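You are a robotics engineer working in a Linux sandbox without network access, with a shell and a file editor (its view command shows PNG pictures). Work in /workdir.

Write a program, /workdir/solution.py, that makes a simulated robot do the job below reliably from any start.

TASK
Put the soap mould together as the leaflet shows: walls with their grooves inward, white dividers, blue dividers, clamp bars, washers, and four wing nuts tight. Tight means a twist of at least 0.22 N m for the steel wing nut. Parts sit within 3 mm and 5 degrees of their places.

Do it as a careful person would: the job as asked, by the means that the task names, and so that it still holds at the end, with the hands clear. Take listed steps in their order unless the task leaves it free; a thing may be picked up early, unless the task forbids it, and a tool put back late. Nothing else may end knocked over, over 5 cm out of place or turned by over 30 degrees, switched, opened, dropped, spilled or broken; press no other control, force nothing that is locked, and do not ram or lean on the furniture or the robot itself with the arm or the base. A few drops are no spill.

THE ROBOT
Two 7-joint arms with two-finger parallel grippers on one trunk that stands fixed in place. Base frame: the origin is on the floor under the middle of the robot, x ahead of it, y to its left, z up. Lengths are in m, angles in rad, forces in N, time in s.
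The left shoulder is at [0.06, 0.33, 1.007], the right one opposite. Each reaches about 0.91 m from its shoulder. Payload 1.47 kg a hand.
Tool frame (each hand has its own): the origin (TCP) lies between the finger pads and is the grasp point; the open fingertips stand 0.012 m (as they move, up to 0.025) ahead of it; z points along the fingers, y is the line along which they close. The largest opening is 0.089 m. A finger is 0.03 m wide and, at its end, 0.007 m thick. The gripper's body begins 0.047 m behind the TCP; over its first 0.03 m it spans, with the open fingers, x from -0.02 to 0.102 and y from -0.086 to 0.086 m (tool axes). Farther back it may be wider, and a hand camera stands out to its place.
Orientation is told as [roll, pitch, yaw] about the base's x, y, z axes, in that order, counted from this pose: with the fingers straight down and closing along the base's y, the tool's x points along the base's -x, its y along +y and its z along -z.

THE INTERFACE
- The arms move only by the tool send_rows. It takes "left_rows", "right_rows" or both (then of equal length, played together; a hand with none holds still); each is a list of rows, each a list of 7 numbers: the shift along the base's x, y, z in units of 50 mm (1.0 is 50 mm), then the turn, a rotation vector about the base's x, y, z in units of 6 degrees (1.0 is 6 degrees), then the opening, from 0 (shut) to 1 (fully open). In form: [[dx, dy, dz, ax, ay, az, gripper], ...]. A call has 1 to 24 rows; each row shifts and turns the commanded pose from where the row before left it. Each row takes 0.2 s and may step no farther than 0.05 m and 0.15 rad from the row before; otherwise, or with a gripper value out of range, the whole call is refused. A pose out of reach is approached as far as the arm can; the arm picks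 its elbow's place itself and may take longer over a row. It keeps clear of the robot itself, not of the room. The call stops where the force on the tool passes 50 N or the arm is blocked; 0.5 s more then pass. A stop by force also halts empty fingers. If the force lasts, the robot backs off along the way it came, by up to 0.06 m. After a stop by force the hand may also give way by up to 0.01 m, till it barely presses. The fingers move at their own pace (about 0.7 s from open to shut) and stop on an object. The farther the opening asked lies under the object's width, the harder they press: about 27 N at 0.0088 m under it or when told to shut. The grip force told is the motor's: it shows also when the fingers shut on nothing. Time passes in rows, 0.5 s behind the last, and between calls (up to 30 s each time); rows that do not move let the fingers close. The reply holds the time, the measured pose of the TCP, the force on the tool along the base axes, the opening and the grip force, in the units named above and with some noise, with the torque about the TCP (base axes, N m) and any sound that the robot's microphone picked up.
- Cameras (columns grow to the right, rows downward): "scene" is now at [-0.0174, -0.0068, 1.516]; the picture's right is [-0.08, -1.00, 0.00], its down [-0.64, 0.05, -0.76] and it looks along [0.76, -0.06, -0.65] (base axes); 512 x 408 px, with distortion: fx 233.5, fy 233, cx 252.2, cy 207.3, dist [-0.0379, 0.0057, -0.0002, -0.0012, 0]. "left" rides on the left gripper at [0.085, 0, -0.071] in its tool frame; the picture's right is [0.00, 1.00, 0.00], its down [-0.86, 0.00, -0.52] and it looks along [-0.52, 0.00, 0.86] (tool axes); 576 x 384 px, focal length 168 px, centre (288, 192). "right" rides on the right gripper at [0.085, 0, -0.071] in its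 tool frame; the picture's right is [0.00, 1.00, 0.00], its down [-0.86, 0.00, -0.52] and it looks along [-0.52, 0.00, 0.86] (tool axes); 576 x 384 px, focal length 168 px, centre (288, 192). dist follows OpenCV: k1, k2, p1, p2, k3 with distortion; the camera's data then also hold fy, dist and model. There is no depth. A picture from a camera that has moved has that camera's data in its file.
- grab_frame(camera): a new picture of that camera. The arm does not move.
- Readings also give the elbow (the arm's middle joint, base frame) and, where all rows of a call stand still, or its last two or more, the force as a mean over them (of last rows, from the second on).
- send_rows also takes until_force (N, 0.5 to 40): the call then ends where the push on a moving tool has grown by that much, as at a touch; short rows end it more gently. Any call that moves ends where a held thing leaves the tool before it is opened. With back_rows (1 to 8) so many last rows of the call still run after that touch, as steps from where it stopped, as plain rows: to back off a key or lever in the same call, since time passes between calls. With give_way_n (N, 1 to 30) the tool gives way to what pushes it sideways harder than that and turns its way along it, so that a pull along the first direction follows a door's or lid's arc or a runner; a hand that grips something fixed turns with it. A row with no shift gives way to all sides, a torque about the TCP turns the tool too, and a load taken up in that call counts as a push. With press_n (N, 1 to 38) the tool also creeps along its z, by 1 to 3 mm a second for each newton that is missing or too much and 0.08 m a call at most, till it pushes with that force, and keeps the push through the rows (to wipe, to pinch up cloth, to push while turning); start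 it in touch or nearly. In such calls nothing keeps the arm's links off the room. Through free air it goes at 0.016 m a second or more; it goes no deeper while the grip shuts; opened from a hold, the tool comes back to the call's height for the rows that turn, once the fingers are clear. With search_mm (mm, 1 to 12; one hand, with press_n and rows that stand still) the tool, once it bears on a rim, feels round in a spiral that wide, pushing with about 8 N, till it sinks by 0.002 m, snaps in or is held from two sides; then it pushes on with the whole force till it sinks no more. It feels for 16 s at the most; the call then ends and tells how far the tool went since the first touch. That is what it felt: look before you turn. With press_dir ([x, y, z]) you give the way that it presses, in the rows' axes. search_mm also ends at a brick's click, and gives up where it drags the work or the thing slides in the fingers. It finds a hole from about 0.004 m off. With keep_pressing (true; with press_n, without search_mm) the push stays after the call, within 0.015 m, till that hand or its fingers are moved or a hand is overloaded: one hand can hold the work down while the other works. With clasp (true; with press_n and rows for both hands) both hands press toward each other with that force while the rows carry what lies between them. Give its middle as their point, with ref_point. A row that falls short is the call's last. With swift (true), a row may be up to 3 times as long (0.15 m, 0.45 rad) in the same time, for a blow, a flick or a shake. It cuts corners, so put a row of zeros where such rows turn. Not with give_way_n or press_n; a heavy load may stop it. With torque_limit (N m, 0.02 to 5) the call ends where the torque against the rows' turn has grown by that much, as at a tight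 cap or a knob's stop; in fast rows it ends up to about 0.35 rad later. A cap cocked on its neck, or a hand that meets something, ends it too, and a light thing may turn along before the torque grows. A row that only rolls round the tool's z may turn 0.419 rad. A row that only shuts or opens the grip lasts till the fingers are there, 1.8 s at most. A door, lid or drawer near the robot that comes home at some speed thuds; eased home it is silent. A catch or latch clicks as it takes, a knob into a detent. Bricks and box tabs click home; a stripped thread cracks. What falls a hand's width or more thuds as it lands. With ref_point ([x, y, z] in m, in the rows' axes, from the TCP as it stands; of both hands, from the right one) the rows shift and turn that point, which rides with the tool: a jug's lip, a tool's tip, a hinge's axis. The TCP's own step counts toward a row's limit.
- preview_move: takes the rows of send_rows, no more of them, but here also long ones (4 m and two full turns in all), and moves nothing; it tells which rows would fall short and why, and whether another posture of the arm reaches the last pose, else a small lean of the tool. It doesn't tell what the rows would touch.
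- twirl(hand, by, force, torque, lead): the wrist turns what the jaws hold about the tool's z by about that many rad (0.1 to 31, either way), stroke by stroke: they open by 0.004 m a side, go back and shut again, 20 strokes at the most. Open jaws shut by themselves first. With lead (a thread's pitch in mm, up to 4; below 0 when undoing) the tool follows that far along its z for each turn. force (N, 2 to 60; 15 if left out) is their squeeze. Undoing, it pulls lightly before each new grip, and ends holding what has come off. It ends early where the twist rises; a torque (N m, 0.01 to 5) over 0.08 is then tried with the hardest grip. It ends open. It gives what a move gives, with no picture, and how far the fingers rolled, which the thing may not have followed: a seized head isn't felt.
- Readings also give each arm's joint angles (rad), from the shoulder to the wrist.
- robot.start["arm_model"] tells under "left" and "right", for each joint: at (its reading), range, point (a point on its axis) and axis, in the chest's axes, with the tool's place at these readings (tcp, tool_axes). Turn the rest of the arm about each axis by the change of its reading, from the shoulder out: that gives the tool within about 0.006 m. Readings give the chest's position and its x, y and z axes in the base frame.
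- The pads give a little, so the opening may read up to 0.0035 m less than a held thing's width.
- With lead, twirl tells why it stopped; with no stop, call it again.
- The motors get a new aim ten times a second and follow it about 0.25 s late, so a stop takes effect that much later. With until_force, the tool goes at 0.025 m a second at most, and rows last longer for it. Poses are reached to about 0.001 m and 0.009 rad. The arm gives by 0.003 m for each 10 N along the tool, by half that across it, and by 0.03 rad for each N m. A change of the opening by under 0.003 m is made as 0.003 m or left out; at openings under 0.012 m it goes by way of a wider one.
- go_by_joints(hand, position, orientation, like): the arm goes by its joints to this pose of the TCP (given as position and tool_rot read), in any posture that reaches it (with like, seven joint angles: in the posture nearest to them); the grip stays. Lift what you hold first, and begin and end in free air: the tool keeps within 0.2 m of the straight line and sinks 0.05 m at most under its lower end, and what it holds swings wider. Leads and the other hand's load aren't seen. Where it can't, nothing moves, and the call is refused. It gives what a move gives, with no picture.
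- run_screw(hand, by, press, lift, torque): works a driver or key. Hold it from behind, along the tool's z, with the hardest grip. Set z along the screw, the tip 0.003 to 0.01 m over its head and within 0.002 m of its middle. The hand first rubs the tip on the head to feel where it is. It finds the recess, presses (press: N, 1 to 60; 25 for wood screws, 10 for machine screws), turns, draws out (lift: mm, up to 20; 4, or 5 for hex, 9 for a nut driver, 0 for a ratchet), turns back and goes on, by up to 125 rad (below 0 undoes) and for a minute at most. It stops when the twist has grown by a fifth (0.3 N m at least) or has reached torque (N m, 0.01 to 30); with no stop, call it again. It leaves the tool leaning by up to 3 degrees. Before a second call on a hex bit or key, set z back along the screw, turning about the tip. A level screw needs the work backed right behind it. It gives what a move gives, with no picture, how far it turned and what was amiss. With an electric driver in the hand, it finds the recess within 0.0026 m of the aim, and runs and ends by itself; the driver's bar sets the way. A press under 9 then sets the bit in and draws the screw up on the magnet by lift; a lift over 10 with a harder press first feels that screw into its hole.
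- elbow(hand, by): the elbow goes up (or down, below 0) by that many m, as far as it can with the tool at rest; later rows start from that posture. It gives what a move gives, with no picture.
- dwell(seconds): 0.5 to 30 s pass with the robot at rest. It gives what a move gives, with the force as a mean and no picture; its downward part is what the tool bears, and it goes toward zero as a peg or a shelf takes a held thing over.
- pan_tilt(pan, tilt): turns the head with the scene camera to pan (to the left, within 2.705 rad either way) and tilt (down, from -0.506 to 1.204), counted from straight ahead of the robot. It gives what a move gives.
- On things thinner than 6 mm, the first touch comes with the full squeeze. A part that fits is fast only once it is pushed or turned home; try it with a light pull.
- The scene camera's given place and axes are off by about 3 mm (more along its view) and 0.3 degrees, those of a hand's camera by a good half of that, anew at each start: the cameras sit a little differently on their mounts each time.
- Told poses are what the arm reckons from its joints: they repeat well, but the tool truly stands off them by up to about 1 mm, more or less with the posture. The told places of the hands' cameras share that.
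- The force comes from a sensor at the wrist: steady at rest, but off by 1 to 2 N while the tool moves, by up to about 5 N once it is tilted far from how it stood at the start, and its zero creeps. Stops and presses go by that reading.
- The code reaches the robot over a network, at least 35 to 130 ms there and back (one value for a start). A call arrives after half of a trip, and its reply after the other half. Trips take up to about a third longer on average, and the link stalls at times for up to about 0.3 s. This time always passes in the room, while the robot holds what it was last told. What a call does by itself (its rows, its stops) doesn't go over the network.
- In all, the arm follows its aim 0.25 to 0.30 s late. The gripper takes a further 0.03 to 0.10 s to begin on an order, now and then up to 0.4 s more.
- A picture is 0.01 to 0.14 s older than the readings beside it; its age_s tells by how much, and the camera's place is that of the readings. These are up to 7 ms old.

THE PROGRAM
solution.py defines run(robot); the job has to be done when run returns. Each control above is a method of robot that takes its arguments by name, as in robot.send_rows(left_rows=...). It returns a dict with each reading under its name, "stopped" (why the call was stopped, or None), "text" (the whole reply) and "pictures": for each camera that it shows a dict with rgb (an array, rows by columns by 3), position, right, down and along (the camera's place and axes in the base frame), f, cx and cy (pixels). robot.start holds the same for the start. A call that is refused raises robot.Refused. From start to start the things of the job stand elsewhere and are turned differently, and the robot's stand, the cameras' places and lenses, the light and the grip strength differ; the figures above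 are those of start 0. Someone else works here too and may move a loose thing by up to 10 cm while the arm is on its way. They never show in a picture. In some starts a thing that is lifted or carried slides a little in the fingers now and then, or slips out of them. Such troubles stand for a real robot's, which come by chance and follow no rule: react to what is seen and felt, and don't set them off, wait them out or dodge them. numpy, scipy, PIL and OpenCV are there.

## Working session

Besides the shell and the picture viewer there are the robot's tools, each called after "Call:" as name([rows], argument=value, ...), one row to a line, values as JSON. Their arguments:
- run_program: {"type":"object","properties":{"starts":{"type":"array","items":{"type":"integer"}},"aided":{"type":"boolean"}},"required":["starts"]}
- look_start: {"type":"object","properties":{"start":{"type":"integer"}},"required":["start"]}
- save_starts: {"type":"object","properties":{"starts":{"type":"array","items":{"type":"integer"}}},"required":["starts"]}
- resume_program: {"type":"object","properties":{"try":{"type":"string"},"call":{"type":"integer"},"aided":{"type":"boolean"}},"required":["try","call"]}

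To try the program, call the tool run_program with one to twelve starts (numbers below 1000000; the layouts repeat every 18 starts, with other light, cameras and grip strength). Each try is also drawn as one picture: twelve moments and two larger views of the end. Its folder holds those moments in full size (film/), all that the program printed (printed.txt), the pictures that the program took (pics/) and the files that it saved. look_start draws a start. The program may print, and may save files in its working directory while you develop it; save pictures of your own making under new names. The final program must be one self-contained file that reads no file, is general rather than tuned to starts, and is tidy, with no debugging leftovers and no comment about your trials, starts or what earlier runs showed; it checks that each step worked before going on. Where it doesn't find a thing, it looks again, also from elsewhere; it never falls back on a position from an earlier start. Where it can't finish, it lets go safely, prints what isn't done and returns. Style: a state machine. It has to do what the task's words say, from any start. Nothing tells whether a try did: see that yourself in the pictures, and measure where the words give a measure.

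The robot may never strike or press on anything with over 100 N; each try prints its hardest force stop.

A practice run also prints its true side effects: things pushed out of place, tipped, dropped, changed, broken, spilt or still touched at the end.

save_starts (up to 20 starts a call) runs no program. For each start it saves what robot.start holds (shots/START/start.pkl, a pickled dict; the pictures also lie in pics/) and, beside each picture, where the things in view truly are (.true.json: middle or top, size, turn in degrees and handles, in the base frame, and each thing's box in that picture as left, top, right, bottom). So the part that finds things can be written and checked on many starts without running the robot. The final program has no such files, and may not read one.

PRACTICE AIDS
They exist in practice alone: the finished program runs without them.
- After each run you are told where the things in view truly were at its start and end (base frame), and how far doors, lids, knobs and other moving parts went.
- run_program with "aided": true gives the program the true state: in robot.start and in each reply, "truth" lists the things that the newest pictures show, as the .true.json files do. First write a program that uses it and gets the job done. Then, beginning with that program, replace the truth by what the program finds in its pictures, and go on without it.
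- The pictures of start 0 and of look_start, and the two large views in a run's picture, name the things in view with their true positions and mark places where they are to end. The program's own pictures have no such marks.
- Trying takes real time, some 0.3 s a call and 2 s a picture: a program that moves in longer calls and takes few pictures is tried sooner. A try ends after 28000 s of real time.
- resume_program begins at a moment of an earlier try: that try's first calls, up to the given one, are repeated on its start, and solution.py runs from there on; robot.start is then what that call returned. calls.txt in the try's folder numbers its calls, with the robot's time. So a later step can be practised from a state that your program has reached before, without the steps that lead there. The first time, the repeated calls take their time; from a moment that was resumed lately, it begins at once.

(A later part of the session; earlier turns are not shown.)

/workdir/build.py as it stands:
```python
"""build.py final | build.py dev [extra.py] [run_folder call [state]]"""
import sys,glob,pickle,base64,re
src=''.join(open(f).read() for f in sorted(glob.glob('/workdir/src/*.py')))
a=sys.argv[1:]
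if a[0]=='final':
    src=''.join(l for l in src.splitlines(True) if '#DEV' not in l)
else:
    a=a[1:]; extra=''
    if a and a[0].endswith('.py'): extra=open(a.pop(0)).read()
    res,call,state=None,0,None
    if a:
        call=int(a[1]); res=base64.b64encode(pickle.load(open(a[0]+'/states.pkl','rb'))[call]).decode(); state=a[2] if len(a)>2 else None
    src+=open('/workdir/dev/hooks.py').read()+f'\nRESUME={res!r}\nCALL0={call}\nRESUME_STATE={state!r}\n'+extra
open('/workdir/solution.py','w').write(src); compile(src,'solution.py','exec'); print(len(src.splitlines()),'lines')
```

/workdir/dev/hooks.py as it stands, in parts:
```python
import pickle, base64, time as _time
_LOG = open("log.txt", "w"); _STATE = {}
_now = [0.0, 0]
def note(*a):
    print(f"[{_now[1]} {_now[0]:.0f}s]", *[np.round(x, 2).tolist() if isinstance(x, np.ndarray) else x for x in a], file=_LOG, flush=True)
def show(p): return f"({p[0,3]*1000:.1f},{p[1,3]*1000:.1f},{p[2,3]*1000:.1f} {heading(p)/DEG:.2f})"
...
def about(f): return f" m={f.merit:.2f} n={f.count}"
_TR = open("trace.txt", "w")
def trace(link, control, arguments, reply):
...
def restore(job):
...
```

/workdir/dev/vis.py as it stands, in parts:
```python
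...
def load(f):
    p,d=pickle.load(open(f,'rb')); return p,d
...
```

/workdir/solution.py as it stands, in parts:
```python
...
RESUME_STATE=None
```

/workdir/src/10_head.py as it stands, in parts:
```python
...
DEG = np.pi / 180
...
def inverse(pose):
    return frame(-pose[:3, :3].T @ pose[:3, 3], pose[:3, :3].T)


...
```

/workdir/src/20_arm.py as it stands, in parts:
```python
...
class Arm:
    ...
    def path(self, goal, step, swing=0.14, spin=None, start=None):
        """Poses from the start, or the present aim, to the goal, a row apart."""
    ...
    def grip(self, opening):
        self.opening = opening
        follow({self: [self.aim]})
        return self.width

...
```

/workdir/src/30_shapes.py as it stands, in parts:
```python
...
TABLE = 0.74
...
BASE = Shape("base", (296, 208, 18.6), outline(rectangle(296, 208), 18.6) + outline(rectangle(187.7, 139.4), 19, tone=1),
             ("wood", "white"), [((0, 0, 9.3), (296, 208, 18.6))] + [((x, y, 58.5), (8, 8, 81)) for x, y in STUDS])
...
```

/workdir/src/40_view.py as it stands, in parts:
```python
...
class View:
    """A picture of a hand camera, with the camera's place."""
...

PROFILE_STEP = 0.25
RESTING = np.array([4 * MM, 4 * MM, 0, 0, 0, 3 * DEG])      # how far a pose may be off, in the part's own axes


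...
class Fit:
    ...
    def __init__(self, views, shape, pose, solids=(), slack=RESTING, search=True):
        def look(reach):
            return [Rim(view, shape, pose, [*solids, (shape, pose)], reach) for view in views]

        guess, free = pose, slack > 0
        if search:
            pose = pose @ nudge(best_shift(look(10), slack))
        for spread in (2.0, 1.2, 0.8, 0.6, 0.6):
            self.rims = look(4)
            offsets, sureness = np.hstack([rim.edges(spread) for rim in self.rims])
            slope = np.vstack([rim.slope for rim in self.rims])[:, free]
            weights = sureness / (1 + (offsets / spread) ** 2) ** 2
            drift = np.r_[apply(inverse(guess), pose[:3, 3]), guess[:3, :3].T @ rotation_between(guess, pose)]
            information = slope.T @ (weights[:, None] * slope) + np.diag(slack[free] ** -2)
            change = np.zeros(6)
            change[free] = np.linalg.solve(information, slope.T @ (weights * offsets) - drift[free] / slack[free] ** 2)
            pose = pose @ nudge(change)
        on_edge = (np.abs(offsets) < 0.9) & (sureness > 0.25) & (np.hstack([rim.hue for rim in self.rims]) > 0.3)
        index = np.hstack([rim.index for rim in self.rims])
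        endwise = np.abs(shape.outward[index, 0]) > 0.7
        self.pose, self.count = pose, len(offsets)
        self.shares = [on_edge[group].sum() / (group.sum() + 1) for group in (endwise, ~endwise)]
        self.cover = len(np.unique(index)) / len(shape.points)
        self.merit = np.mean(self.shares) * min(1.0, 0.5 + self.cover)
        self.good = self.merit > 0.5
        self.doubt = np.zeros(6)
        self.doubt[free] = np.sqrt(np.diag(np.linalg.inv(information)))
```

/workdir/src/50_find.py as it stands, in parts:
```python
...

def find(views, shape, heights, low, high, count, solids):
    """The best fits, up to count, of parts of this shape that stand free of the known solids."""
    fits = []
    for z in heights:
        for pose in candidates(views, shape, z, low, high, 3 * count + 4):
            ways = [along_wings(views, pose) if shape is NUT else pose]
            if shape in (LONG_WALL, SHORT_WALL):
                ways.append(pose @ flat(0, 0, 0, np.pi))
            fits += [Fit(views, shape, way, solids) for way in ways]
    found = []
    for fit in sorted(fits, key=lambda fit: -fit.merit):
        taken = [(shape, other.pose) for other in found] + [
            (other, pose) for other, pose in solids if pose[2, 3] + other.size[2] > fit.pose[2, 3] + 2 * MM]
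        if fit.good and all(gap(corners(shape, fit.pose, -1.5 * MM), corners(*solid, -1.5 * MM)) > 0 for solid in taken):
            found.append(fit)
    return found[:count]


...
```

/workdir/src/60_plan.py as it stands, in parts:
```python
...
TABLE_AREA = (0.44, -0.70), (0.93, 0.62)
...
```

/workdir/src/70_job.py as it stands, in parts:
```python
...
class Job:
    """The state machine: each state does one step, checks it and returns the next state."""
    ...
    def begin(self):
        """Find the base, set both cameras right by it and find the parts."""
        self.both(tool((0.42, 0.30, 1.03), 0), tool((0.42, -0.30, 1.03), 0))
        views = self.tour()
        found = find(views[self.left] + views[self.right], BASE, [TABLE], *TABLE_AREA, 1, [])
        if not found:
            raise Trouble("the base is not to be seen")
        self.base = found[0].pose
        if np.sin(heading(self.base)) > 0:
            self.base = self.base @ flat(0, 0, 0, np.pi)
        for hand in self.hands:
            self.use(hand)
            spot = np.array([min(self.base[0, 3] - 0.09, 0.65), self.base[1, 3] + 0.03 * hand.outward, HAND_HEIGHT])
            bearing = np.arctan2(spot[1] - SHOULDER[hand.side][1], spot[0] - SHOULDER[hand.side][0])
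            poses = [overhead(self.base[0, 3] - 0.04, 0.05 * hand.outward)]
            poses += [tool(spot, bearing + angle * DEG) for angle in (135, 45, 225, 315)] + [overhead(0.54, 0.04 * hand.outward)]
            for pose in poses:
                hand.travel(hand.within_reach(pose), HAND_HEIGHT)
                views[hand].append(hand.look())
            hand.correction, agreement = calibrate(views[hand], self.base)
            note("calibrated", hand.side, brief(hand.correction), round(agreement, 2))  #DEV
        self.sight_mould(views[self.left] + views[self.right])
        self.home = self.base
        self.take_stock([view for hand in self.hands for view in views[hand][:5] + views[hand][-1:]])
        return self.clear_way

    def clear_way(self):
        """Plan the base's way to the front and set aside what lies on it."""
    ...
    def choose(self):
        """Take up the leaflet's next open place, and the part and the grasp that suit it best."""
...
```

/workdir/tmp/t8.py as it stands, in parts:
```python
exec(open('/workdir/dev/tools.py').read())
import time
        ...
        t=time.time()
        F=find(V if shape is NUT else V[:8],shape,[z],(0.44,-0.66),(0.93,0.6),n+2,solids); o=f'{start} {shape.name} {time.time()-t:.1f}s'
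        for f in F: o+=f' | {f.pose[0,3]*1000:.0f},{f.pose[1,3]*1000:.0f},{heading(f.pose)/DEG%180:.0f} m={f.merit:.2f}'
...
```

```bash
cd /workdir; sed -i 's/np.round(x, 2).tolist() if/np.round(x * 1.0, 2).tolist() if/' dev/hooks.py; cat >> dev/tools.py <<'E'
CALL0=0
def note(*a): print(*a)
def trace(*a): pass
def brief(p):
    r = Rotation.from_matrix(p[:3, :3]).as_rotvec() / DEG
    return f"<{p[0,3]*1000:.1f},{p[1,3]*1000:.1f},{p[2,3]*1000:.1f} r {r[0]:.1f},{r[1]:.1f},{r[2]:.2f}>"
def about(f): return f" m={f.merit:.2f} n={f.count}"
def run_pics(run):
    import re
    return [(int(m[1]),m[2],float(m[3])) for m in re.finditer(r'pic (\d+) (\w+) ([-\d.e]+)',open(run+'/log.txt').read())]
def run_state(run,call=None):
    S=pickle.load(open(run+'/states.pkl','rb')); k=max(c for c in S if call is None or c<=call)
    return pickle.loads(S[k])
def run_view(run,call,calibrated=True):
    for n,side,w in run_pics(run):
        if n==call:
            f=glob.glob(f'{run}/pics/*{n:03d}_{side}.png')[0]
            p=json.load(open(f[:-3]+'json')); p['rgb']=cv2.imread(f)[...,::-1]
            C=run_state(run)['hands'][side=='right']['correction'] if calibrated else np.eye(4)
            return View(p,w,C)
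E
cat runs/007_start18/log.txt | grep -v ' pic '; cat runs/007_start27/log.txt | grep -v ' pic '; ls runs/007_start19/pics; cat runs/007_start19/pics/003_left.json; head -c 900 runs/007_start18/trace.txt
```

```text
[0 0s] STATE begin
[26 42s] calibrated left <1.0,-0.8,-1.7 r -0.1,-0.0,-0.01> 0.99
[39 68s] calibrated right <-0.4,-1.4,4.3 r -0.1,0.1,0.16> 0.93
[39 68s] mould (763.4,-45.3,740.0 -92.78) moved <2.0,1.4,0.0 r 0.0,0.0,-0.05>  m=0.96 n=2460
[39 68s] found long wall 2 of 2 ['(726.6,201.2,740.0 178.27) m=0.95 n=880', '(715.7,149.8,740.0 175.68) m=0.92 n=1021']
[39 68s] found clamp bar 2 of 2 ['(600.2,9.6,740.0 78.87) m=0.92 n=857', '(480.0,-10.4,740.0 81.93) m=0.91 n=719']
[39 68s] found short wall 2 of 2 ['(782.6,348.4,740.0 -176.21) m=0.97 n=256', '(738.6,264.7,740.0 161.24) m=0.92 n=418']
[39 68s] found board 2 of 2 ['(546.9,-254.8,740.0 85.84) m=0.73 n=597', '(531.1,301.2,740.0 81.83) m=0.70 n=542']
[39 68s] found white divider 2 of 2 ['(740.9,-328.1,748.0 160.22) m=0.92 n=384', '(754.3,-290.5,748.0 160.18) m=0.88 n=437']
[39 68s] found blue divider 3 of 3 ['(727.5,-365.8,748.0 160.15) m=0.97 n=205', '(700.7,-441.4,748.0 160.08) m=0.97 n=182', '(714.1,-403.7,748.0 160.12) m=0.96 n=185']
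[39 68s] found washer 4 of 4 ['(506.5,335.0,748.0 0.00) m=0.73 n=244', '(498.3,275.6,748.0 0.00) m=0.73 n=212', '(564.0,326.7,748.0 0.00) m=0.67 n=288', '(555.3,267.4,748.0 -0.00) m=0.63 n=231']
[39 68s] found wing nut 4 of 4 ['(573.3,-287.9,748.0 130.00) m=0.95 n=304', '(577.5,-227.9,748.0 130.00) m=0.92 n=295', '(515.5,-283.7,748.0 130.00) m=0.92 n=267', '(519.6,-223.7,748.0 130.00) m=0.92 n=259']
[39 68s] STATE clear_way
[0 0s] STATE begin
[26 40s] calibrated left <0.7,-0.4,-0.5 r 0.1,-0.2,-0.14> 0.84
[39 67s] calibrated right <-0.2,-2.3,-0.1 r -0.1,0.0,0.11> 0.93
[39 67s] mould (721.8,-44.8,740.0 -91.37) moved <0.8,2.1,0.0 r 0.0,0.0,-0.04>  m=0.88 n=2677
[39 67s] found long wall 2 of 2 ['(645.6,204.9,740.0 -173.71) m=0.97 n=1018', '(683.6,141.6,740.0 175.83) m=0.97 n=1103']
[39 67s] found clamp bar 2 of 2 ['(509.5,-117.0,740.0 105.29) m=0.99 n=760', '(581.7,-49.9,740.0 90.04) m=0.97 n=901']
[39 67s] found short wall 2 of 2 ['(701.3,256.6,740.0 -179.47) m=0.93 n=495', '(715.8,360.9,740.0 159.29) m=0.86 n=351']
[39 67s] found board 2 of 2 ['(552.8,346.2,740.0 74.03) m=0.72 n=593', '(547.9,-317.1,740.0 106.41) m=0.67 n=600']
[39 67s] found white divider 2 of 2 ['(754.8,-339.7,748.0 29.80) m=0.94 n=332', '(734.8,-304.9,748.0 29.75) m=0.89 n=400']
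[39 67s] found blue divider 3 of 3 ['(774.6,-374.3,748.0 29.86) m=0.95 n=165', '(814.3,-444.0,748.0 29.97) m=0.95 n=108', '(794.4,-409.3,748.0 29.85) m=0.90 n=108']
[39 67s] found washer 4 of 4 ['(516.1,324.7,748.0 -0.00) m=0.84 n=269', '(571.9,308.4,748.0 -0.00) m=0.79 n=288', '(588.6,366.3,748.0 0.00) m=0.73 n=252', '(532.8,382.3,748.0 0.00) m=0.72 n=252']
[39 67s] found wing nut 4 of 4 ['(511.3,-297.4,748.0 -30.00) m=0.97 n=308', '(583.9,-338.6,748.0 -26.00) m=0.96 n=309', '(567.0,-281.0,748.0 150.00) m=0.93 n=307', '(528.2,-355.0,748.0 -30.00) m=0.93 n=330']
[39 67s] STATE clear_way
000_left.json
000_left.png
000_right.json
000_right.png
000_scene.json
000_scene.png
004_left.json
004_left.png
005_right.json
005_right.png
007_left.json
007_left.png
008_right.json
008_right.png
010_left.json
010_left.png
011_right.json
011_right.png
014_left.json
014_left.png
015_right.json
015_right.png
1 send_rows {'left_rows': 6, 'right_rows': 6} => time: 1.9 | left_position: [0.4198, 0.3006, 1.0296] | left_tool_rot: [0.0, 0.0, 0.002] | left_contact_force: [0.7, -0.2, 0.2] | left_ft_torque: [0.04, 0.09, -0.01] | left_width: 0.0889 | left_gripper_force: 0.0 | left_joint angles: [0.946, -0.546, -0.693, 2.238, -0.346, 1.356, -2.733] | left_elbow: [0.0179, 0.445, 1.2781] | right_position: [0.4201, -0.3003, 1.0302] | right_tool_rot: [0.0, -0.002, 0.002] | right_contact_force: [0.0, 0.1, 0.2] | right_ft_torque: [-0.02, 0.02, 0.0] | right_width: 0.0889 | right_gripper_force: 0.0 | right_joint angles: [0.885, -0.524, -0.646, 2.241, -0.316, 1.344, -2.765] | right_elbow: [0.014, -0.435, 1.2821] | left joints allow a turn about the tool's z of: [1.222, -6.283] | right joints allow a turn about the tool's z of: [6.283, -1.222] | chest position: [-0.0001, 0.0001, 1.0069] | chest axes: [[1.0, 0.0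, cat: runs/007_start19/pics/003_left.json: No such file or directory
```

```bash
cd /workdir; sed -i 's/\*{n:03d}_/*{n+1:03d}_/' dev/tools.py; python - <<'E'
s=open('src/50_find.py').read()
s=s.replace('def find(views, shape, heights, low, high, count, solids):','def find(views, shape, heights, low, high, count, solids, least=GOOD_FIT):').replace('if fit.good and all(','if fit.merit > least and all(')
open('src/50_find.py','w').write(s)
s=open('src/40_view.py').read()
s=s.replace('PROFILE_STEP = 0.25\n','PROFILE_STEP = 0.25\nGOOD_FIT = 0.5\n').replace('self.merit > 0.5','self.merit > GOOD_FIT')
open('src/40_view.py','w').write(s)
s=open('src/70_job.py').read()
s=s.replace('*TABLE_AREA, 1, [])','*TABLE_AREA, 1, [], least=0.2)')
open('src/70_job.py','w').write(s)
E
python build.py dev; cat > tmp/t10.py <<'E'
exec(open('/workdir/dev/tools.py').read())
import time,types
run='runs/007_start19'
V=[run_view(run,n,False) for n,s,w in run_pics(run)]
print([show(f.pose)+about(f) for f in find(V,BASE,[TABLE],*TABLE_AREA,2,[],0.1)])
# dry run of the planning
exec(open('dev/hooks.py').read().replace('open("log.txt", "w")','sys.stdout').replace('open("trace.txt", "w")','None'))
for run in ('runs/007_start18','runs/007_start27'):
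    RESUME=base64.b64encode(pickle.load(open(run+'/states.pkl','rb'))[39]); RESUME_STATE=None
    job=Job(types.SimpleNamespace(start=pickle.load(open('shots/0/start.pkl','rb')))); restore(job)
    job.views=[run_view(run,n) for n,s,w in run_pics(run)]
    for k in range(5):
        t=time.time(); nxt=job.clear_way()
        if nxt.__name__!='pick': break
        print(job.part.shape.name,job.plan.hand.side,brief(job.plan.grip),show(job.plan.target),job.plan.cost,f'{time.time()-t:.1f}s'); job.part.pose=job.plan.target
    job.base=job.way[-1]
    while True:
        t=time.time()
        if not job.choose(): break
        print(job.place.name,job.plan.hand.side,show(job.part.pose),np.round(job.plan.grip[:3,3]*1000),round(np.degrees(np.arcsin(abs(job.plan.grip[0,2]))),1),round(job.plan.cost,1),f'{time.time()-t:.1f}s'); job.loose.remove(job.part); job.place.seat=inverse(job.base)@job.plan.target
E
python tmp/t10.py
```

```text
1175 linesTraceback (most recent call last):
  File "/workdir/tmp/t10.py", line 4, in <module>
    V=[run_view(run,n,False) for n,s,w in run_pics(run)]
       ~~~~~~~~^^^^^^^^^^^^^
  File "<string>", line 42, in run_view
IndexError: list index out of range
```

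```bash
cd /workdir; python - <<'E'
s=open('dev/tools.py').read()
i=s.index('def run_view')
s=s[:i]+'''def run_file(run,call):
    files=sorted((f for f in glob.glob(f'{run}/pics/*.png') if not os.path.basename(f).startswith('000')),key=lambda f:int(os.path.basename(f).split('_')[0]))
    P=run_pics(run); files=files[-len(P):]
    return files[[n for n,_,_ in P].index(call)]
def run_view(run,call,calibrated=True):
    for n,side,w in run_pics(run):
        if n==call:
            f=run_file(run,call); assert side in f
            p=json.load(open(f[:-3]+'json')); p['rgb']=cv2.imread(f)[...,::-1]
            C=run_state(run)['hands'][side=='right']['correction'] if calibrated else np.eye(4)
            return View(p,w,C)
'''
open('dev/tools.py','w').write(s)
E
python tmp/t10.py
```

```text
['(757.0,-30.7,740.0 yaw 79.95 tilt 0.00) m=0.48 n=810']
[0 0s] way ['(763.4,-45.3,740.0 -92.78)', '(508.0,-20.0,740.0 -90.00)'] [0.0, 0.0, 1.0, 1.0, 0.0, 0.0] 0.0185
clamp bar right <0.0,0.0,28.0 r 180.0,-0.0,0.00> (500.0,-490.0,740.0 -90.00) 4.074610501397741 0.6s
[0 0s] way ['(763.4,-45.3,740.0 -92.78)', '(508.0,-20.0,740.0 -90.00)'] [0.0, 0.0, 0.0, 1.0, 0.0, 0.0] 0.0185
clamp bar right <0.0,0.0,28.0 r 180.0,-0.0,0.00> (580.0,-570.0,740.0 -90.00) 3.8359510451340757 0.6s
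[0 0s] way ['(763.4,-45.3,740.0 -92.78)', '(508.0,-20.0,740.0 -90.00)'] [0.0, 0.0, 0.0, 0.0, 0.0, 0.0] 0.0185
far long wall left (726.6,201.2,740.0 178.27) [ 0.  0. 46.] 0.0 2.3 0.1s
near long wall left (715.7,149.8,740.0 175.68) [ 0.  0. 46.] 0.0 5.0 0.0s
right short wall left (738.6,264.7,740.0 161.24) [ 0.  0. 46.] 0.0 5.2 0.1s
left short wall left (782.6,348.4,740.0 -176.21) [ 2.  0. 47.] 5.0 8.5 0.0s
far white divider right (740.9,-328.1,748.0 160.22) [ 0.  0. 60.] 0.0 2.7 0.1s
near white divider right (754.3,-290.5,748.0 160.18) [ 0.  0. 60.] 0.0 5.3 0.0s
middle blue divider right (700.7,-441.4,748.0 160.08) [ 0.  0. 60.] 0.0 1.6 0.2s
left blue divider right (714.1,-403.7,748.0 160.12) [ 0.  0. 60.] 0.0 1.8 0.1s
right blue divider right (727.5,-365.8,748.0 160.15) [ 0.  0. 60.] 0.0 1.6 0.0s
left clamp bar right (580.0,-570.0,740.0 -90.00) [ 0.  0. 28.] 0.0 3.8 0.0s
right clamp bar right (500.0,-490.0,740.0 -90.00) [ 0.  0. 28.] 0.0 3.3 0.0s
far right washer left (498.3,275.6,748.0 0.00) [ 0.  0. 27.] 0.0 8.5 0.2s
far left washer left (564.0,326.7,748.0 0.00) [ 0.  0. 27.] 0.0 0.2 0.1s
near right washer left (506.5,335.0,748.0 0.00) [ 0.  0. 27.] 0.0 0.3 0.1s
near left washer left (555.3,267.4,748.0 -0.00) [ 0.  0. 27.] 0.0 0.3 0.0s
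far right wing nut right (573.3,-287.9,748.0 130.00) [ 0.  0. 27.] 0.0 2.3 0.1s
far left wing nut right (515.5,-283.7,748.0 130.00) [ 0.  0. 27.] 0.0 2.3 0.0s
near right wing nut right (577.5,-227.9,748.0 130.00) [ 0.  0. 27.] 0.0 2.2 0.0s
near left wing nut right (519.6,-223.7,748.0 130.00) [ 0.  0. 27.] 0.0 2.6 0.0s
[0 0s] way ['(721.8,-44.8,740.0 -91.37)', '(508.0,0.0,740.0 -90.00)'] [0.0, 1.0, 1.0, 1.0, 0.0, 0.0] 0.02
long wall left <0.0,0.0,46.0 r 0.0,180.0,0.00> (600.0,510.0,740.0 150.00) 2.1319674640603408 0.5s
[0 0s] way ['(721.8,-44.8,740.0 -91.37)', '(508.0,0.0,740.0 -90.00)'] [0.0, 0.0, 1.0, 1.0, 0.0, 0.0] 0.02
clamp bar right <0.0,0.0,28.0 r 180.0,-0.0,0.00> (500.0,-570.0,740.0 -90.00) 4.933284595346319 0.5s
[0 0s] way ['(721.8,-44.8,740.0 -91.37)', '(508.0,0.0,740.0 -90.00)'] [0.0, 0.0, 0.0, 1.0, 0.0, 0.0] 0.02
clamp bar right <0.0,0.0,28.0 r 180.0,-0.0,0.00> (580.0,-550.0,740.0 -90.00) 4.498820871097875 0.5s
[0 0s] way ['(721.8,-44.8,740.0 -91.37)', '(508.0,0.0,740.0 -90.00)'] [0.0, 0.0, 0.0, 0.0, 0.0, 0.0] 0.02
far long wall left (645.6,204.9,740.0 -173.71) [ 0.  0. 46.] 0.0 2.7 0.1s
near long wall left (600.0,510.0,740.0 150.00) [ 0.  0. 46.] 0.0 6.3 0.0s
right short wall left (701.3,256.6,740.0 -179.47) [ 0.  0. 46.] 0.0 5.0 0.1s
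left short wall left (715.8,360.9,740.0 159.29) [ 0.  0. 46.] 0.0 1.8 0.0s
far white divider right (734.8,-304.9,748.0 29.75) [ 0.  0. 60.] 0.0 2.9 0.1s
near white divider right (754.8,-339.7,748.0 29.80) [ 0.  0. 60.] 0.0 5.1 0.0s
middle blue divider right (794.4,-409.3,748.0 29.85) [-4.  0. 62.] 10.0 17.4 0.2s
left blue divider right (774.6,-374.3,748.0 29.86) [-2.  0. 61.] 5.0 10.3 0.1s
right blue divider right (814.3,-444.0,748.0 29.97) [-6.  0. 63.] 15.0 26.3 0.0s
left clamp bar right (500.0,-570.0,740.0 -90.00) [ 0.  0. 28.] 0.0 3.7 0.0s
right clamp bar right (580.0,-550.0,740.0 -90.00) [ 0.  0. 28.] 0.0 3.2 0.0s
far right washer left (571.9,308.4,748.0 -0.00) [ 0.  0. 27.] 0.0 1.9 0.2s
far left washer left (516.1,324.7,748.0 -0.00) [ 0.  0. 27.] 0.0 0.3 0.1s
near right washer left (588.6,366.3,748.0 0.00) [ 0.  0. 27.] 0.0 0.5 0.1s
near left washer left (532.8,382.3,748.0 0.00) [ 0.  0. 27.] 0.0 0.2 0.0s
far right wing nut right (583.9,-338.6,748.0 -26.00) [ 0.  0. 27.] 0.0 1.2 0.1s
far left wing nut right (567.0,-281.0,748.0 150.00) [ 0.  0. 27.] 0.0 3.1 0.0s
near right wing nut right (528.2,-355.0,748.0 -30.00) [ 0.  0. 27.] 0.0 0.9 0.0s
near left wing nut right (511.3,-297.4,748.0 -30.00) [ 0.  0. 27.] 0.0 1.5 0.0s
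```

Call:
run_program(starts=[18,19,27])

```text
start 18: the program ran to its end; ended at 508 s after 266 calls; force stops 0; side effects: none; picture: runs/008_start18/film.png
truly, at the start (base frame, m): mould base middle [0.763, -0.046, 0.789], turned -93.0 degrees; long mould wall middle [0.716, 0.149, 0.762], turned 176.0 degrees; short mould wall middle [0.739, 0.264, 0.762], turned 161.0 degrees; clamp bar middle [0.48, -0.011, 0.747], turned -98.0 degrees; long mould wall middle [0.727, 0.201, 0.762], turned 178.0 degrees; short mould wall middle [0.783, 0.348, 0.762], turned -176.0 degrees; clamp bar middle [0.6, 0.009, 0.747], turned -101.0 degrees; long white divider middle [0.754, -0.291, 0.775], turned -20.0 degrees; long white divider middle [0.74, -0.329, 0.775], turned -20.0 degrees; short blue divider middle [0.727, -0.366, 0.775], turned -20.0 degrees; short blue divider middle [0.713, -0.404, 0.775], turned -20.0 degrees; short blue divider middle [0.7, -0.442, 0.775], turned -20.0 degrees; thick washer middle [0.506, 0.335, 0.752], turned -98.0 degrees; thick washer middle [0.564, 0.327, 0.752], turned -98.0 degrees; thick washer middle [0.498, 0.276, 0.752], turned -98.0 degrees; thick washer middle [0.555, 0.268, 0.752], turned -98.0 degrees
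truly, at the end (base frame, m): mould base middle [0.516, -0.021, 0.789], turned -91.0 degrees; long mould wall middle [0.436, -0.02, 0.782], turned -91.0 degrees; short mould wall middle [0.516, -0.121, 0.782], turned -1.0 degrees; clamp bar middle [0.517, 0.096, 0.812], turned 179.0 degrees; long mould wall middle [0.597, -0.021, 0.782], turned 89.0 degrees; short mould wall middle [0.518, 0.079, 0.782], turned 180.0 degrees; clamp bar middle [0.516, -0.138, 0.812], turned 179.0 degrees; long white divider middle [0.493, -0.021, 0.787], turned 90.0 degrees; long white divider middle [0.541, -0.021, 0.787], turned 90.0 degrees; short blue divider middle [0.518, -0.068, 0.787], turned 0.0 degrees; short blue divider middle [0.518, 0.027, 0.787], turned 0.0 degrees; short blue divider middle [0.517, -0.02, 0.787], turned 0.0 degrees; thick washer middle [0.506, 0.335, 0.752], turned -98.0 degrees; thick washer middle [0.564, 0.327, 0.752], turned -98.0 degrees; thick washer middle [0.498, 0.276, 0.752], turned -98.0 degrees; thick washer middle [0.555, 0.268, 0.752], turned -98.0 degrees
the washer is not where it was

start 19: the program ran to its end; ended at 130 s after 57 calls; force stops 0; side effects: loaf bar1 is still touched; picture: runs/008_start19/film.png
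truly, at the start (base frame, m): mould base middle [0.755, -0.035, 0.789], turned -100.0 degrees; long mould wall middle [0.738, 0.165, 0.762], turned 178.0 degrees; short mould wall middle [0.687, 0.272, 0.762], turned -175.0 degrees; clamp bar middle [0.52, -0.001, 0.747], turned -82.0 degrees; long mould wall middle [0.73, 0.217, 0.762], turned 176.0 degrees; short mould wall middle [0.866, 0.318, 0.762], turned 160.0 degrees; clamp bar middle [0.593, 0.003, 0.747], turned -90.0 degrees; long white divider middle [0.789, -0.307, 0.775], turned -35.0 degrees; long white divider middle [0.766, -0.339, 0.775], turned -35.0 degrees; short blue divider middle [0.743, -0.372, 0.775], turned -35.0 degrees; short blue divider middle [0.72, -0.405, 0.775], turned -35.0 degrees; short blue divider middle [0.697, -0.437, 0.775], turned -35.0 degrees; thick washer middle [0.495, 0.332, 0.752], turned -94.0 degrees; thick washer middle [0.553, 0.328, 0.752], turned -94.0 degrees; thick washer middle [0.491, 0.272, 0.752], turned -94.0 degrees; thick washer middle [0.549, 0.268, 0.752], turned -94.0 degrees
truly, at the end (base frame, m): mould base middle [0.755, -0.035, 0.789], turned -100.0 degrees; long mould wall middle [0.581, 0.451, 0.762], turned 135.0 degrees; short mould wall middle [0.687, 0.272, 0.762], turned -175.0 degrees; clamp bar middle [0.52, -0.001, 0.747], turned -82.0 degrees; long mould wall middle [0.73, 0.217, 0.762], turned 176.0 degrees; short mould wall middle [0.866, 0.318, 0.762], turned 160.0 degrees; clamp bar middle [0.575, 0.075, 0.747], turned -90.0 degrees; short blue divider middle [0.743, -0.372, 0.775], turned -35.0 degrees; thick washer middle [0.495, 0.332, 0.752], turned -94.0 degrees; thick washer middle [0.553, 0.328, 0.752], turned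 -94.0 degrees; thick washer middle [0.491, 0.272, 0.752], turned -94.0 degrees; thick washer middle [0.549, 0.268, 0.752], turned -94.0 degrees; peg board middle [0.533, -0.24, 0.748], turned -128.0 degrees; peg board middle [0.522, 0.3, 0.748], turned -94.0 degrees; divider stand middle [0.743, -0.372, 0.751], turned -125.0 degrees; soap mould leaflet middle [1.019, -0.05, 0.873], turned -90.0 degrees
the fingers met something at the clamp bar

start 27: the program ran to its end; ended at 140 s after 66 calls; force stops 0; side effects: none; picture: runs/008_start27/film.png
truly, at the start (base frame, m): mould base middle [0.722, -0.045, 0.789], turned -91.0 degrees; long mould wall middle [0.684, 0.142, 0.762], turned 176.0 degrees; short mould wall middle [0.702, 0.257, 0.762], turned -179.0 degrees; clamp bar middle [0.51, -0.117, 0.747], turned -75.0 degrees; long mould wall middle [0.646, 0.205, 0.762], turned -174.0 degrees; short mould wall middle [0.716, 0.361, 0.762], turned 159.0 degrees; clamp bar middle [0.582, -0.05, 0.747], turned -90.0 degrees; long white divider middle [0.734, -0.305, 0.775], turned 30.0 degrees; long white divider middle [0.754, -0.34, 0.775], turned 30.0 degrees; short blue divider middle [0.774, -0.374, 0.775], turned 30.0 degrees; short blue divider middle [0.794, -0.409, 0.775], turned 30.0 degrees; short blue divider middle [0.814, -0.444, 0.775], turned 30.0 degrees; thick washer middle [0.533, 0.382, 0.752], turned -106.0 degrees; thick washer middle [0.589, 0.366, 0.752], turned -106.0 degrees; thick washer middle [0.517, 0.325, 0.752], turned -106.0 degrees; thick washer middle [0.572, 0.309, 0.752], turned -106.0 degrees
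truly, at the end (base frame, m): mould base middle [0.722, -0.045, 0.789], turned -91.0 degrees; long mould wall middle [0.6, 0.511, 0.762], turned 150.0 degrees; short mould wall middle [0.702, 0.257, 0.762], turned -179.0 degrees; clamp bar middle [0.5, -0.633, 0.747], turned 90.0 degrees; long mould wall middle [0.646, 0.205, 0.762], turned -174.0 degrees; short mould wall middle [0.716, 0.361, 0.762], turned 159.0 degrees; clamp bar middle [0.582, -0.05, 0.747], turned -90.0 degrees; long white divider middle [0.734, -0.305, 0.775], turned 30.0 degrees; long white divider middle [0.754, -0.34, 0.775], turned 30.0 degrees; short blue divider middle [0.774, -0.374, 0.775], turned 30.0 degrees; short blue divider middle [0.794, -0.409, 0.775], turned 30.0 degrees; short blue divider middle [0.814, -0.444, 0.775], turned 30.0 degrees; thick washer middle [0.533, 0.382, 0.752], turned -106.0 degrees; thick washer middle [0.589, 0.366, 0.752], turned -106.0 degrees; thick washer middle [0.517, 0.325, 0.752], turned -106.0 degrees; thick washer middle [0.572, 0.309, 0.752], turned -106.0 degrees
the clamp bar is not where it was put
```

```bash
cd /workdir; for s in 18 19 27; do echo == $s; grep -v ' pic \|found\|STATE' runs/008_start$s/log.txt | cut -c1-190 | head -90; done
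```

```text
== 18
[26 40s] calibrated left <1.2,-0.8,-1.9 r -0.1,-0.1,-0.03> 0.98
[39 66s] calibrated right <-0.1,-1.6,4.3 r -0.1,0.1,0.15> 0.96
[39 66s] mould (763.5,-45.3,740.0 -92.76) moved <2.0,1.3,0.0 r 0.0,0.0,-0.10>  m=0.97 n=2461
[39 66s] way ['(763.5,-45.3,740.0 -92.76)', '(508.0,-20.0,740.0 -90.00)'] [0.0, 0.0, 1.0, 1.0, 0.0, 0.0] 0.0183
[39 66s] pick clamp bar (600.1,9.6,740.0 78.92) right grip <0.0,0.0,28.0 r 180.0,-0.0,0.00> to (500.0,-490.0,740.0 -90.00) 4.1
[41 95s]   seen <0.4,0.2,0.0 r 0.0,0.0,-0.12>  m=0.96 n=96
[44 99s]   gripped 0.0319 <0.5,-0.5,0.1 r -0.1,-0.1,-0.01> <0.5,-0.3,-0.2 r -0.2,-0.1,-0.01> [-0.4, -0.2, -0.2]
[48 109s]   in hand <-1.0,0.0,-0.4 r -0.0,-0.2,0.02>  m=0.61 n=77 0.0319
[49 111s]   set down stopped in row 6 (right hand): the force on the tool changed by as much as was asked; the commanded pose now lies on the row's line, as far along as the tool got <-0.6,0
[52 114s]   parked <0.0,0.6,0.0 r 0.0,0.0,0.17>  m=0.92 n=96
[52 114s] way ['(763.5,-45.3,740.0 -92.76)', '(508.0,-20.0,740.0 -90.00)'] [0.0, 0.0, 1.0, 0.0, 0.0, 0.0] 0.0183
[52 114s] pick clamp bar (479.8,-10.4,740.0 81.95) right grip <0.0,0.0,28.0 r 180.0,-0.0,0.00> to (580.0,-570.0,740.0 -90.00) 3.8
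[55 121s]   seen <0.5,0.3,0.0 r 0.0,0.0,0.01>  m=0.98 n=96
[58 126s]   gripped 0.0319 <-0.2,1.1,0.5 r 0.1,-0.1,0.16> <-0.2,1.1,0.3 r 0.2,-0.1,0.28> [-0.3, 0.0, 0.3]
[62 135s]   in hand <-0.3,0.3,0.0 r -0.0,-0.0,0.03>  m=0.81 n=78 0.0319
[63 137s]   set down None <1.4,1.4,-0.8 r 0.2,-0.0,-0.07> [0.0, -0.9, 2.2]
[66 140s]   parked <1.5,0.7,0.0 r 0.0,0.0,-0.06>  m=0.97 n=96
[66 140s] way ['(763.5,-45.3,740.0 -92.76)', '(508.0,-20.0,740.0 -90.00)'] [0.0, 0.0, 0.0, 0.0, 0.0, 0.0] 0.0183
[69 148s] mould (763.1,-45.4,740.0 -92.85) moved <0.2,-0.4,0.0 r 0.0,0.0,-0.09>  m=0.99 n=183
[76 170s] slid None [0.7, -0.1, 1.4] [2.6, 0.6, -0.1]
[81 177s] mould (516.1,-21.1,740.0 -90.51) moved <1.0,5.4,0.0 r 0.0,0.0,-0.30>  m=0.97 n=170
[81 177s] pick long wall (726.5,201.4,740.0 178.37) left grip <0.0,0.0,46.0 r 0.0,180.0,0.00> to (596.3,-21.8,758.8 89.49) 2.3
[83 181s]   seen <-0.3,0.6,0.0 r 0.0,0.0,-0.05>  m=0.90 n=149
[86 185s]   gripped 0.02 <0.6,-0.5,0.1 r -0.2,0.2,0.01> <0.5,-0.7,0.3 r -0.2,0.2,0.01> [-0.3, 0.2, 0.4]
[89 191s]   in hand <0.5,0.6,-0.2 r 0.0,-0.2,-0.02>  m=0.68 n=54 0.02
[89 191s] mould (515.6,-20.5,740.0 -90.60) moved <-0.6,-0.5,0.0 r 0.0,0.0,-0.09>  m=0.92 n=106
[90 192s]   hover <0.0,-0.1,83.0 r 0.2,0.2,0.19> [-0.4, 0.1, -1.1]
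[92 200s]   down stopped in row 5 (left hand): the force on the tool changed by as much as was asked; the commanded pose now lies on the row's line, as far along as the tool got <-0.1,-0.8,0
[98 208s] mould (515.6,-20.7,740.0 -90.50) moved <0.2,-0.0,0.0 r 0.0,0.0,0.10>  m=0.81 n=223
[98 208s]   seated far long wall <-0.1,-1.1,1.0 r -0.0,0.1,-0.02>  m=0.91 n=252
[98 208s] pick long wall (715.6,150.0,740.0 175.80) left grip <0.0,0.0,46.0 r 0.0,180.0,0.00> to (435.3,-20.0,758.8 -90.50) 5.0
[100 210s]   seen <-0.3,0.7,0.0 r 0.0,0.0,0.00>  m=0.93 n=149
[103 216s]   gripped 0.02 <-0.9,0.2,0.7 r 0.1,0.0,0.13> <-0.3,0.7,0.0 r 0.1,0.1,0.13> [0.9, 0.0, 2.4]
[106 223s]   in hand <-0.5,-0.6,0.1 r 0.0,0.1,-0.03>  m=0.65 n=52 0.02
[106 223s] mould (516.3,-21.0,740.0 -90.45) moved <0.2,0.7,0.0 r 0.0,0.0,0.05>  m=0.97 n=206
[107 224s]   hover <0.4,-0.7,82.7 r 0.0,0.2,-0.28> [0.4, 1.0, -1.3]
[109 231s]   down stopped in row 5 (left hand): the force on the tool changed by as much as was asked; the commanded pose now lies on the row's line, as far along as the tool got <-0.0,-0.2,
[115 239s] mould (516.1,-20.8,740.0 -90.49) moved <-0.2,-0.2,0.0 r 0.0,0.0,-0.03>  m=0.88 n=372
[115 239s]   seated near long wall <0.6,0.1,1.3 r 0.0,-0.0,-0.14>  m=0.85 n=212
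[115 239s] pick short wall (738.6,265.1,740.0 161.41) left grip <0.0,0.0,46.0 r 0.0,180.0,0.00> to (515.2,-120.8,758.8 -0.49) 5.2
[117 243s]   seen <-0.6,0.4,0.0 r 0.0,0.0,-0.27>  m=0.89 n=74
[120 248s]   gripped 0.0121 <0.1,-0.0,0.7 r 0.2,-0.1,-0.26> <0.2,0.2,0.7 r 0.2,-0.1,-0.26> [-0.3, 0.4, 0.5]
[124 257s]   in hand <-0.1,0.1,-0.3 r 0.0,0.0,-0.06>  m=0.74 n=24 0.0121
[124 257s] mould (515.6,-20.4,740.0 -90.54) moved <-0.4,-0.5,0.0 r 0.0,0.0,-0.05>  m=0.94 n=262
[125 258s]   hover <-0.0,0.8,47.9 r 0.0,-0.2,-0.12> [-0.3, 0.0, -0.7]
[126 262s]   down None <-0.3,0.2,0.2 r 0.0,-0.1,-0.00> [-1.5, 1.5, 5.2]
[133 273s] mould (515.8,-20.1,740.0 -90.51) moved <-0.3,0.3,0.0 r 0.0,0.0,0.03>  m=0.72 n=682
[133 273s]   seated right short wall <-0.9,-0.5,1.0 r -0.0,-0.2,-0.08>  m=0.92 n=117
[133 273s] pick short wall (782.5,348.8,740.0 -176.17) left grip <2.2,0.0,47.2 r -0.0,-175.0,-0.00> to (516.7,79.9,758.8 179.49) 8.4
[135 277s]   seen <-0.3,0.4,0.0 r 0.0,0.0,-0.21>  m=0.96 n=74
[138 281s]   gripped 0.0121 <-0.0,0.0,0.4 r 0.1,-0.3,0.03> <-0.2,0.0,0.4 r 0.1,-0.3,0.03> [0.0, 0.0, 0.3]
[141 289s]   in hand <1.1,0.2,-0.1 r -0.0,-0.0,-0.09>  m=0.67 n=24 0.0121
[141 289s] mould (515.4,-20.8,740.0 -90.58) moved <0.6,-0.5,0.0 r 0.0,0.0,-0.07>  m=0.77 n=332
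[142 290s]   hover <0.5,0.1,47.0 r -0.2,-0.2,-0.19> [-0.1, 0.0, -0.6]
[143 294s]   down stopped in row 17 (left hand): the force on the tool changed by as much as was asked; the commanded pose now lies on the row's line, as far along as the tool got <0.2,-0.4,
[149 300s] mould (515.6,-20.8,740.0 -90.54) moved <0.0,0.3,0.0 r 0.0,0.0,0.04>  m=0.80 n=824
[149 300s]   seated left short wall <-0.9,-0.1,1.6 r -0.0,0.1,-0.20>  m=0.89 n=148
[150 304s] pick white divider (741.0,-328.1,748.0 160.19) right grip <0.0,0.0,60.0 r 0.0,180.0,0.00> to (539.6,-21.0,758.8 -90.54) 2.7
[152 307s]   seen <0.0,0.4,0.0 r 0.0,0.0,0.10>  m=0.83 n=92
[155 311s]   gripped 0.004 <-0.2,-0.2,0.9 r 0.2,-0.1,0.37> <-0.2,-0.2,0.6 r 0.2,-0.1,0.37> [0.0, 0.1, 0.0]
[158 318s]   in hand <0.3,-0.1,0.1 r 0.0,0.0,0.01>  m=0.63 n=31 0.004
[158 318s] mould (515.6,-19.9,740.0 -90.42) moved <-0.9,-0.1,0.0 r 0.0,0.0,0.12>  m=0.78 n=337
[159 320s]   hover <-0.5,-0.4,47.5 r 0.0,-0.1,-0.07> [-0.3, -0.2, -0.4]
[160 324s]   down None <-0.8,-0.0,0.6 r 0.0,-0.1,-0.07> [-1.7, -1.4, 6.8]
[166 332s] mould (516.1,-19.8,740.0 -90.39) moved <-0.1,0.5,0.0 r 0.0,0.0,0.03>  m=0.71 n=864
[166 332s]   seated far white divider <-1.2,-0.3,0.9 r -0.0,-0.0,-0.11>  m=0.82 n=184
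[166 332s] pick white divider (754.4,-290.4,748.0 160.09) right grip <0.0,0.0,60.0 r 0.0,180.0,0.00> to (492.1,-19.6,758.8 -90.39) 5.3
[168 336s]   seen <-0.1,0.2,0.0 r 0.0,0.0,0.11>  m=0.91 n=92
[171 340s]   gripped 0.004 <-0.3,-0.9,0.4 r 0.2,-0.1,-0.00> <-0.6,-0.3,0.6 r 0.1,-0.2,-0.00> [0.4, -0.3, 0.2]
[174 347s]   in hand <-0.1,0.1,0.1 r 0.0,0.0,-0.05>  m=0.63 n=31 0.004
[174 347s] mould (516.3,-19.6,740.0 -90.34) moved <-0.2,0.2,0.0 r 0.0,0.0,0.05>  m=0.66 n=398
[175 348s]   hover <-0.3,0.2,47.7 r -0.1,0.0,0.47> [0.1, -0.3, -0.3]
[176 352s]   down None <-0.4,0.3,1.2 r -0.1,-0.1,0.42> [-1.9, -1.4, 6.4]
[182 361s] mould (516.5,-19.7,740.0 -90.38) moved <0.1,0.2,0.0 r 0.0,0.0,-0.04>  m=0.74 n=1009
[182 361s]   seated near white divider <-1.0,0.3,0.7 r 0.0,-0.4,0.53>  m=0.90 n=179
[182 361s] pick blue divider (700.6,-441.2,748.0 160.13) right grip <0.0,0.0,60.0 r 0.0,180.0,0.00> to (516.5,-19.7,758.8 179.62) 1.6
[184 365s]   seen <0.3,0.3,0.0 r 0.0,0.0,-0.04>  m=0.92 n=54
[187 370s]   gripped 0.004 <-0.4,-0.7,0.0 r 0.3,-0.0,-0.23> <-0.5,-0.7,0.1 r 0.3,-0.0,-0.23> [0.0, -0.3, 0.2]
[190 377s]   in hand <-0.9,0.0,-0.0 r 0.0,-0.0,-0.03>  m=0.69 n=17 0.004
[190 377s] mould (516.1,-19.9,740.0 -90.35) moved <0.2,-0.4,0.0 r 0.0,0.0,0.02>  m=0.69 n=550
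[191 378s]   hover <0.8,-1.4,57.7 r -0.2,-0.0,0.22> [0.1, -0.4, -0.1]
[192 383s]   down stopped in row 21 (right hand): the force on the tool changed by as much as was asked; the commanded pose now lies on the row's line, as far along as the tool got <0.3,-1.0
[198 389s] mould (515.9,-19.5,740.0 -90.33) moved <-0.4,-0.2,0.0 r 0.0,0.0,0.02>  m=0.76 n=1140
[198 389s]   seated middle blue divider <0.8,-0.5,1.2 r 0.0,0.1,-0.05>  m=0.83 n=108
[198 389s] pick blue divider (714.1,-403.6,748.0 160.12) right grip <0.0,0.0,60.0 r 0.0,180.0,0.00> to (516.2,28.5,758.8 179.67) 1.8
[200 394s]   seen <0.5,0.1,0.0 r 0.0,0.0,0.02>  m=0.91 n=54
[203 398s]   gripped 0.004 <-0.5,0.7,0.8 r -0.2,-0.2,0.11> <-0.5,0.3,0.7 r -0.2,-0.2,0.05> [0.0, -0.3, 0.0]
[206 405s]   in hand <-0.7,0.0,-0.0 r 0.0,-0.0,0.00>  m=0.66 n=17 0.004
[206 405s] mould (516.0,-19.9,740.0 -90.32) moved <0.4,0.0,0.0 r 0.0,0.0,0.02>  m=0.68 n=571
[207 406s]   hover <-0.6,0.9,58.0 r 0.0,-0.0,0.03> [0.2, -0.5, -0.4]
== 19
[26 42s] calibrated left <-0.8,0.7,-3.4 r 0.0,0.0,0.18> 0.98
[39 70s] calibrated right <-2.0,-0.5,2.0 r 0.0,0.4,-0.11> 0.95
[39 70s] mould (756.0,-34.7,740.0 -100.39) moved <4.2,-0.3,0.0 r 0.0,0.0,-0.36>  m=0.88 n=2529
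[39 70s] way ['(756.0,-34.7,740.0 -100.39)', '(718.8,5.0,740.0 -90.00)', '(508.0,5.0,740.0 -90.00)'] [0.0, 1.0, 1.0, 1.0, 0.0, 0.0] 0.02
[40 99s] pick long wall (737.7,165.1,740.0 177.57) left grip <0.0,0.0,46.0 r 0.0,180.0,0.00> to (580.0,450.0,740.0 135.00) 4.2
[42 102s]   seen <-0.0,0.4,0.0 r 0.0,0.0,0.11>  m=0.92 n=149
[45 107s]   gripped 0.0201 <0.5,-0.6,1.5 r -0.2,-0.0,0.01> <0.7,-0.4,1.1 r -0.2,0.1,0.01> [0.2, 0.0, 0.2]
[48 114s]   in hand <0.7,0.7,0.4 r -0.0,-0.1,-0.07>  m=0.75 n=48 0.0201
[49 116s]   set down stopped in row 6 (left hand): the force on the tool changed by as much as was asked; the commanded pose now lies on the row's line, as far along as the tool got <-0.5,-0
[52 119s]   parked <-0.5,-1.1,0.0 r 0.0,0.0,0.36>  m=0.94 n=149
[52 119s] way ['(756.0,-34.7,740.0 -100.39)', '(718.8,5.0,740.0 -90.00)', '(508.0,5.0,740.0 -90.00)'] [0.0, 1.0, 1.0, 0.0, 0.0, 0.0] 0.02
[53 122s] pick clamp bar (593.2,2.6,740.0 90.18) right grip <0.0,0.0,28.0 r 180.0,-0.0,0.00> to (500.0,-490.0,740.0 -90.00) 4.5
[55 126s]   seen <-0.3,0.2,0.0 r 0.0,0.0,-0.03>  m=0.92 n=96
[57 130s] TROUBLE the fingers met something at the clamp bar
== 27
[26 40s] calibrated left <0.6,-0.4,-0.3 r 0.1,-0.1,-0.14> 0.83
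[39 65s] calibrated right <-0.8,-2.4,-0.4 r -0.1,0.1,0.10> 0.93
[39 65s] mould (721.7,-44.8,740.0 -91.34) moved <0.7,2.0,0.0 r 0.0,0.0,0.01>  m=0.88 n=2671
[39 65s] way ['(721.7,-44.8,740.0 -91.34)', '(508.0,0.0,740.0 -90.00)'] [1.0, 0.0, 1.0, 1.0, 0.0, 0.0] 0.02
[40 94s] pick long wall (683.5,141.5,740.0 175.78) left grip <0.0,0.0,46.0 r 0.0,180.0,0.00> to (600.0,510.0,740.0 150.00) 2.1
[42 98s]   seen <-0.6,0.1,0.0 r 0.0,0.0,0.04>  m=0.95 n=149
[45 102s]   gripped 0.02 <0.2,-0.1,0.7 r 0.1,-0.2,-0.19> <0.2,0.1,0.7 r 0.1,-0.2,-0.19> [0.0, -0.1, 0.2]
[48 109s]   in hand <0.8,-0.3,-0.1 r -0.0,-0.1,-0.10>  m=0.67 n=47 0.02
[49 111s]   set down None <0.2,-0.3,-0.9 r -0.1,-0.1,0.18> [0.3, 0.8, 1.9]
[52 114s]   parked <-0.6,0.0,0.0 r 0.0,0.0,0.23>  m=0.93 n=149
[52 114s] way ['(721.7,-44.8,740.0 -91.34)', '(508.0,0.0,740.0 -90.00)'] [0.0, 1.0, 1.0, 0.0, 0.0, 0.0] 0.02
[53 116s] pick clamp bar (509.4,-117.1,740.0 105.26) right grip <0.0,0.0,28.0 r 180.0,-0.0,0.00> to (500.0,-570.0,740.0 -90.00) 4.9
[55 120s]   seen <0.8,-0.3,0.0 r 0.0,0.0,0.10>  m=0.86 n=96
[58 125s]   gripped 0.032 <-0.2,-0.5,0.0 r 0.1,-0.0,-0.15> <-1.1,-0.6,-0.3 r 0.0,0.0,-0.04> [-0.3, 0.5, 0.6]
[62 135s]   in hand <-0.8,0.1,-0.1 r -0.0,0.1,0.04>  m=0.11 n=79 0.032
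[63 138s]   set down stopped in row 6 (right hand): the force on the tool changed by as much as was asked; the commanded pose now lies on the row's line, as far along as the tool got <0.3,-0
[66 140s]   parked <-0.3,-1.3,0.0 r 0.0,0.0,0.72>  m=0.21 n=96
[66 140s] TROUBLE the clamp bar is not where it was put
```

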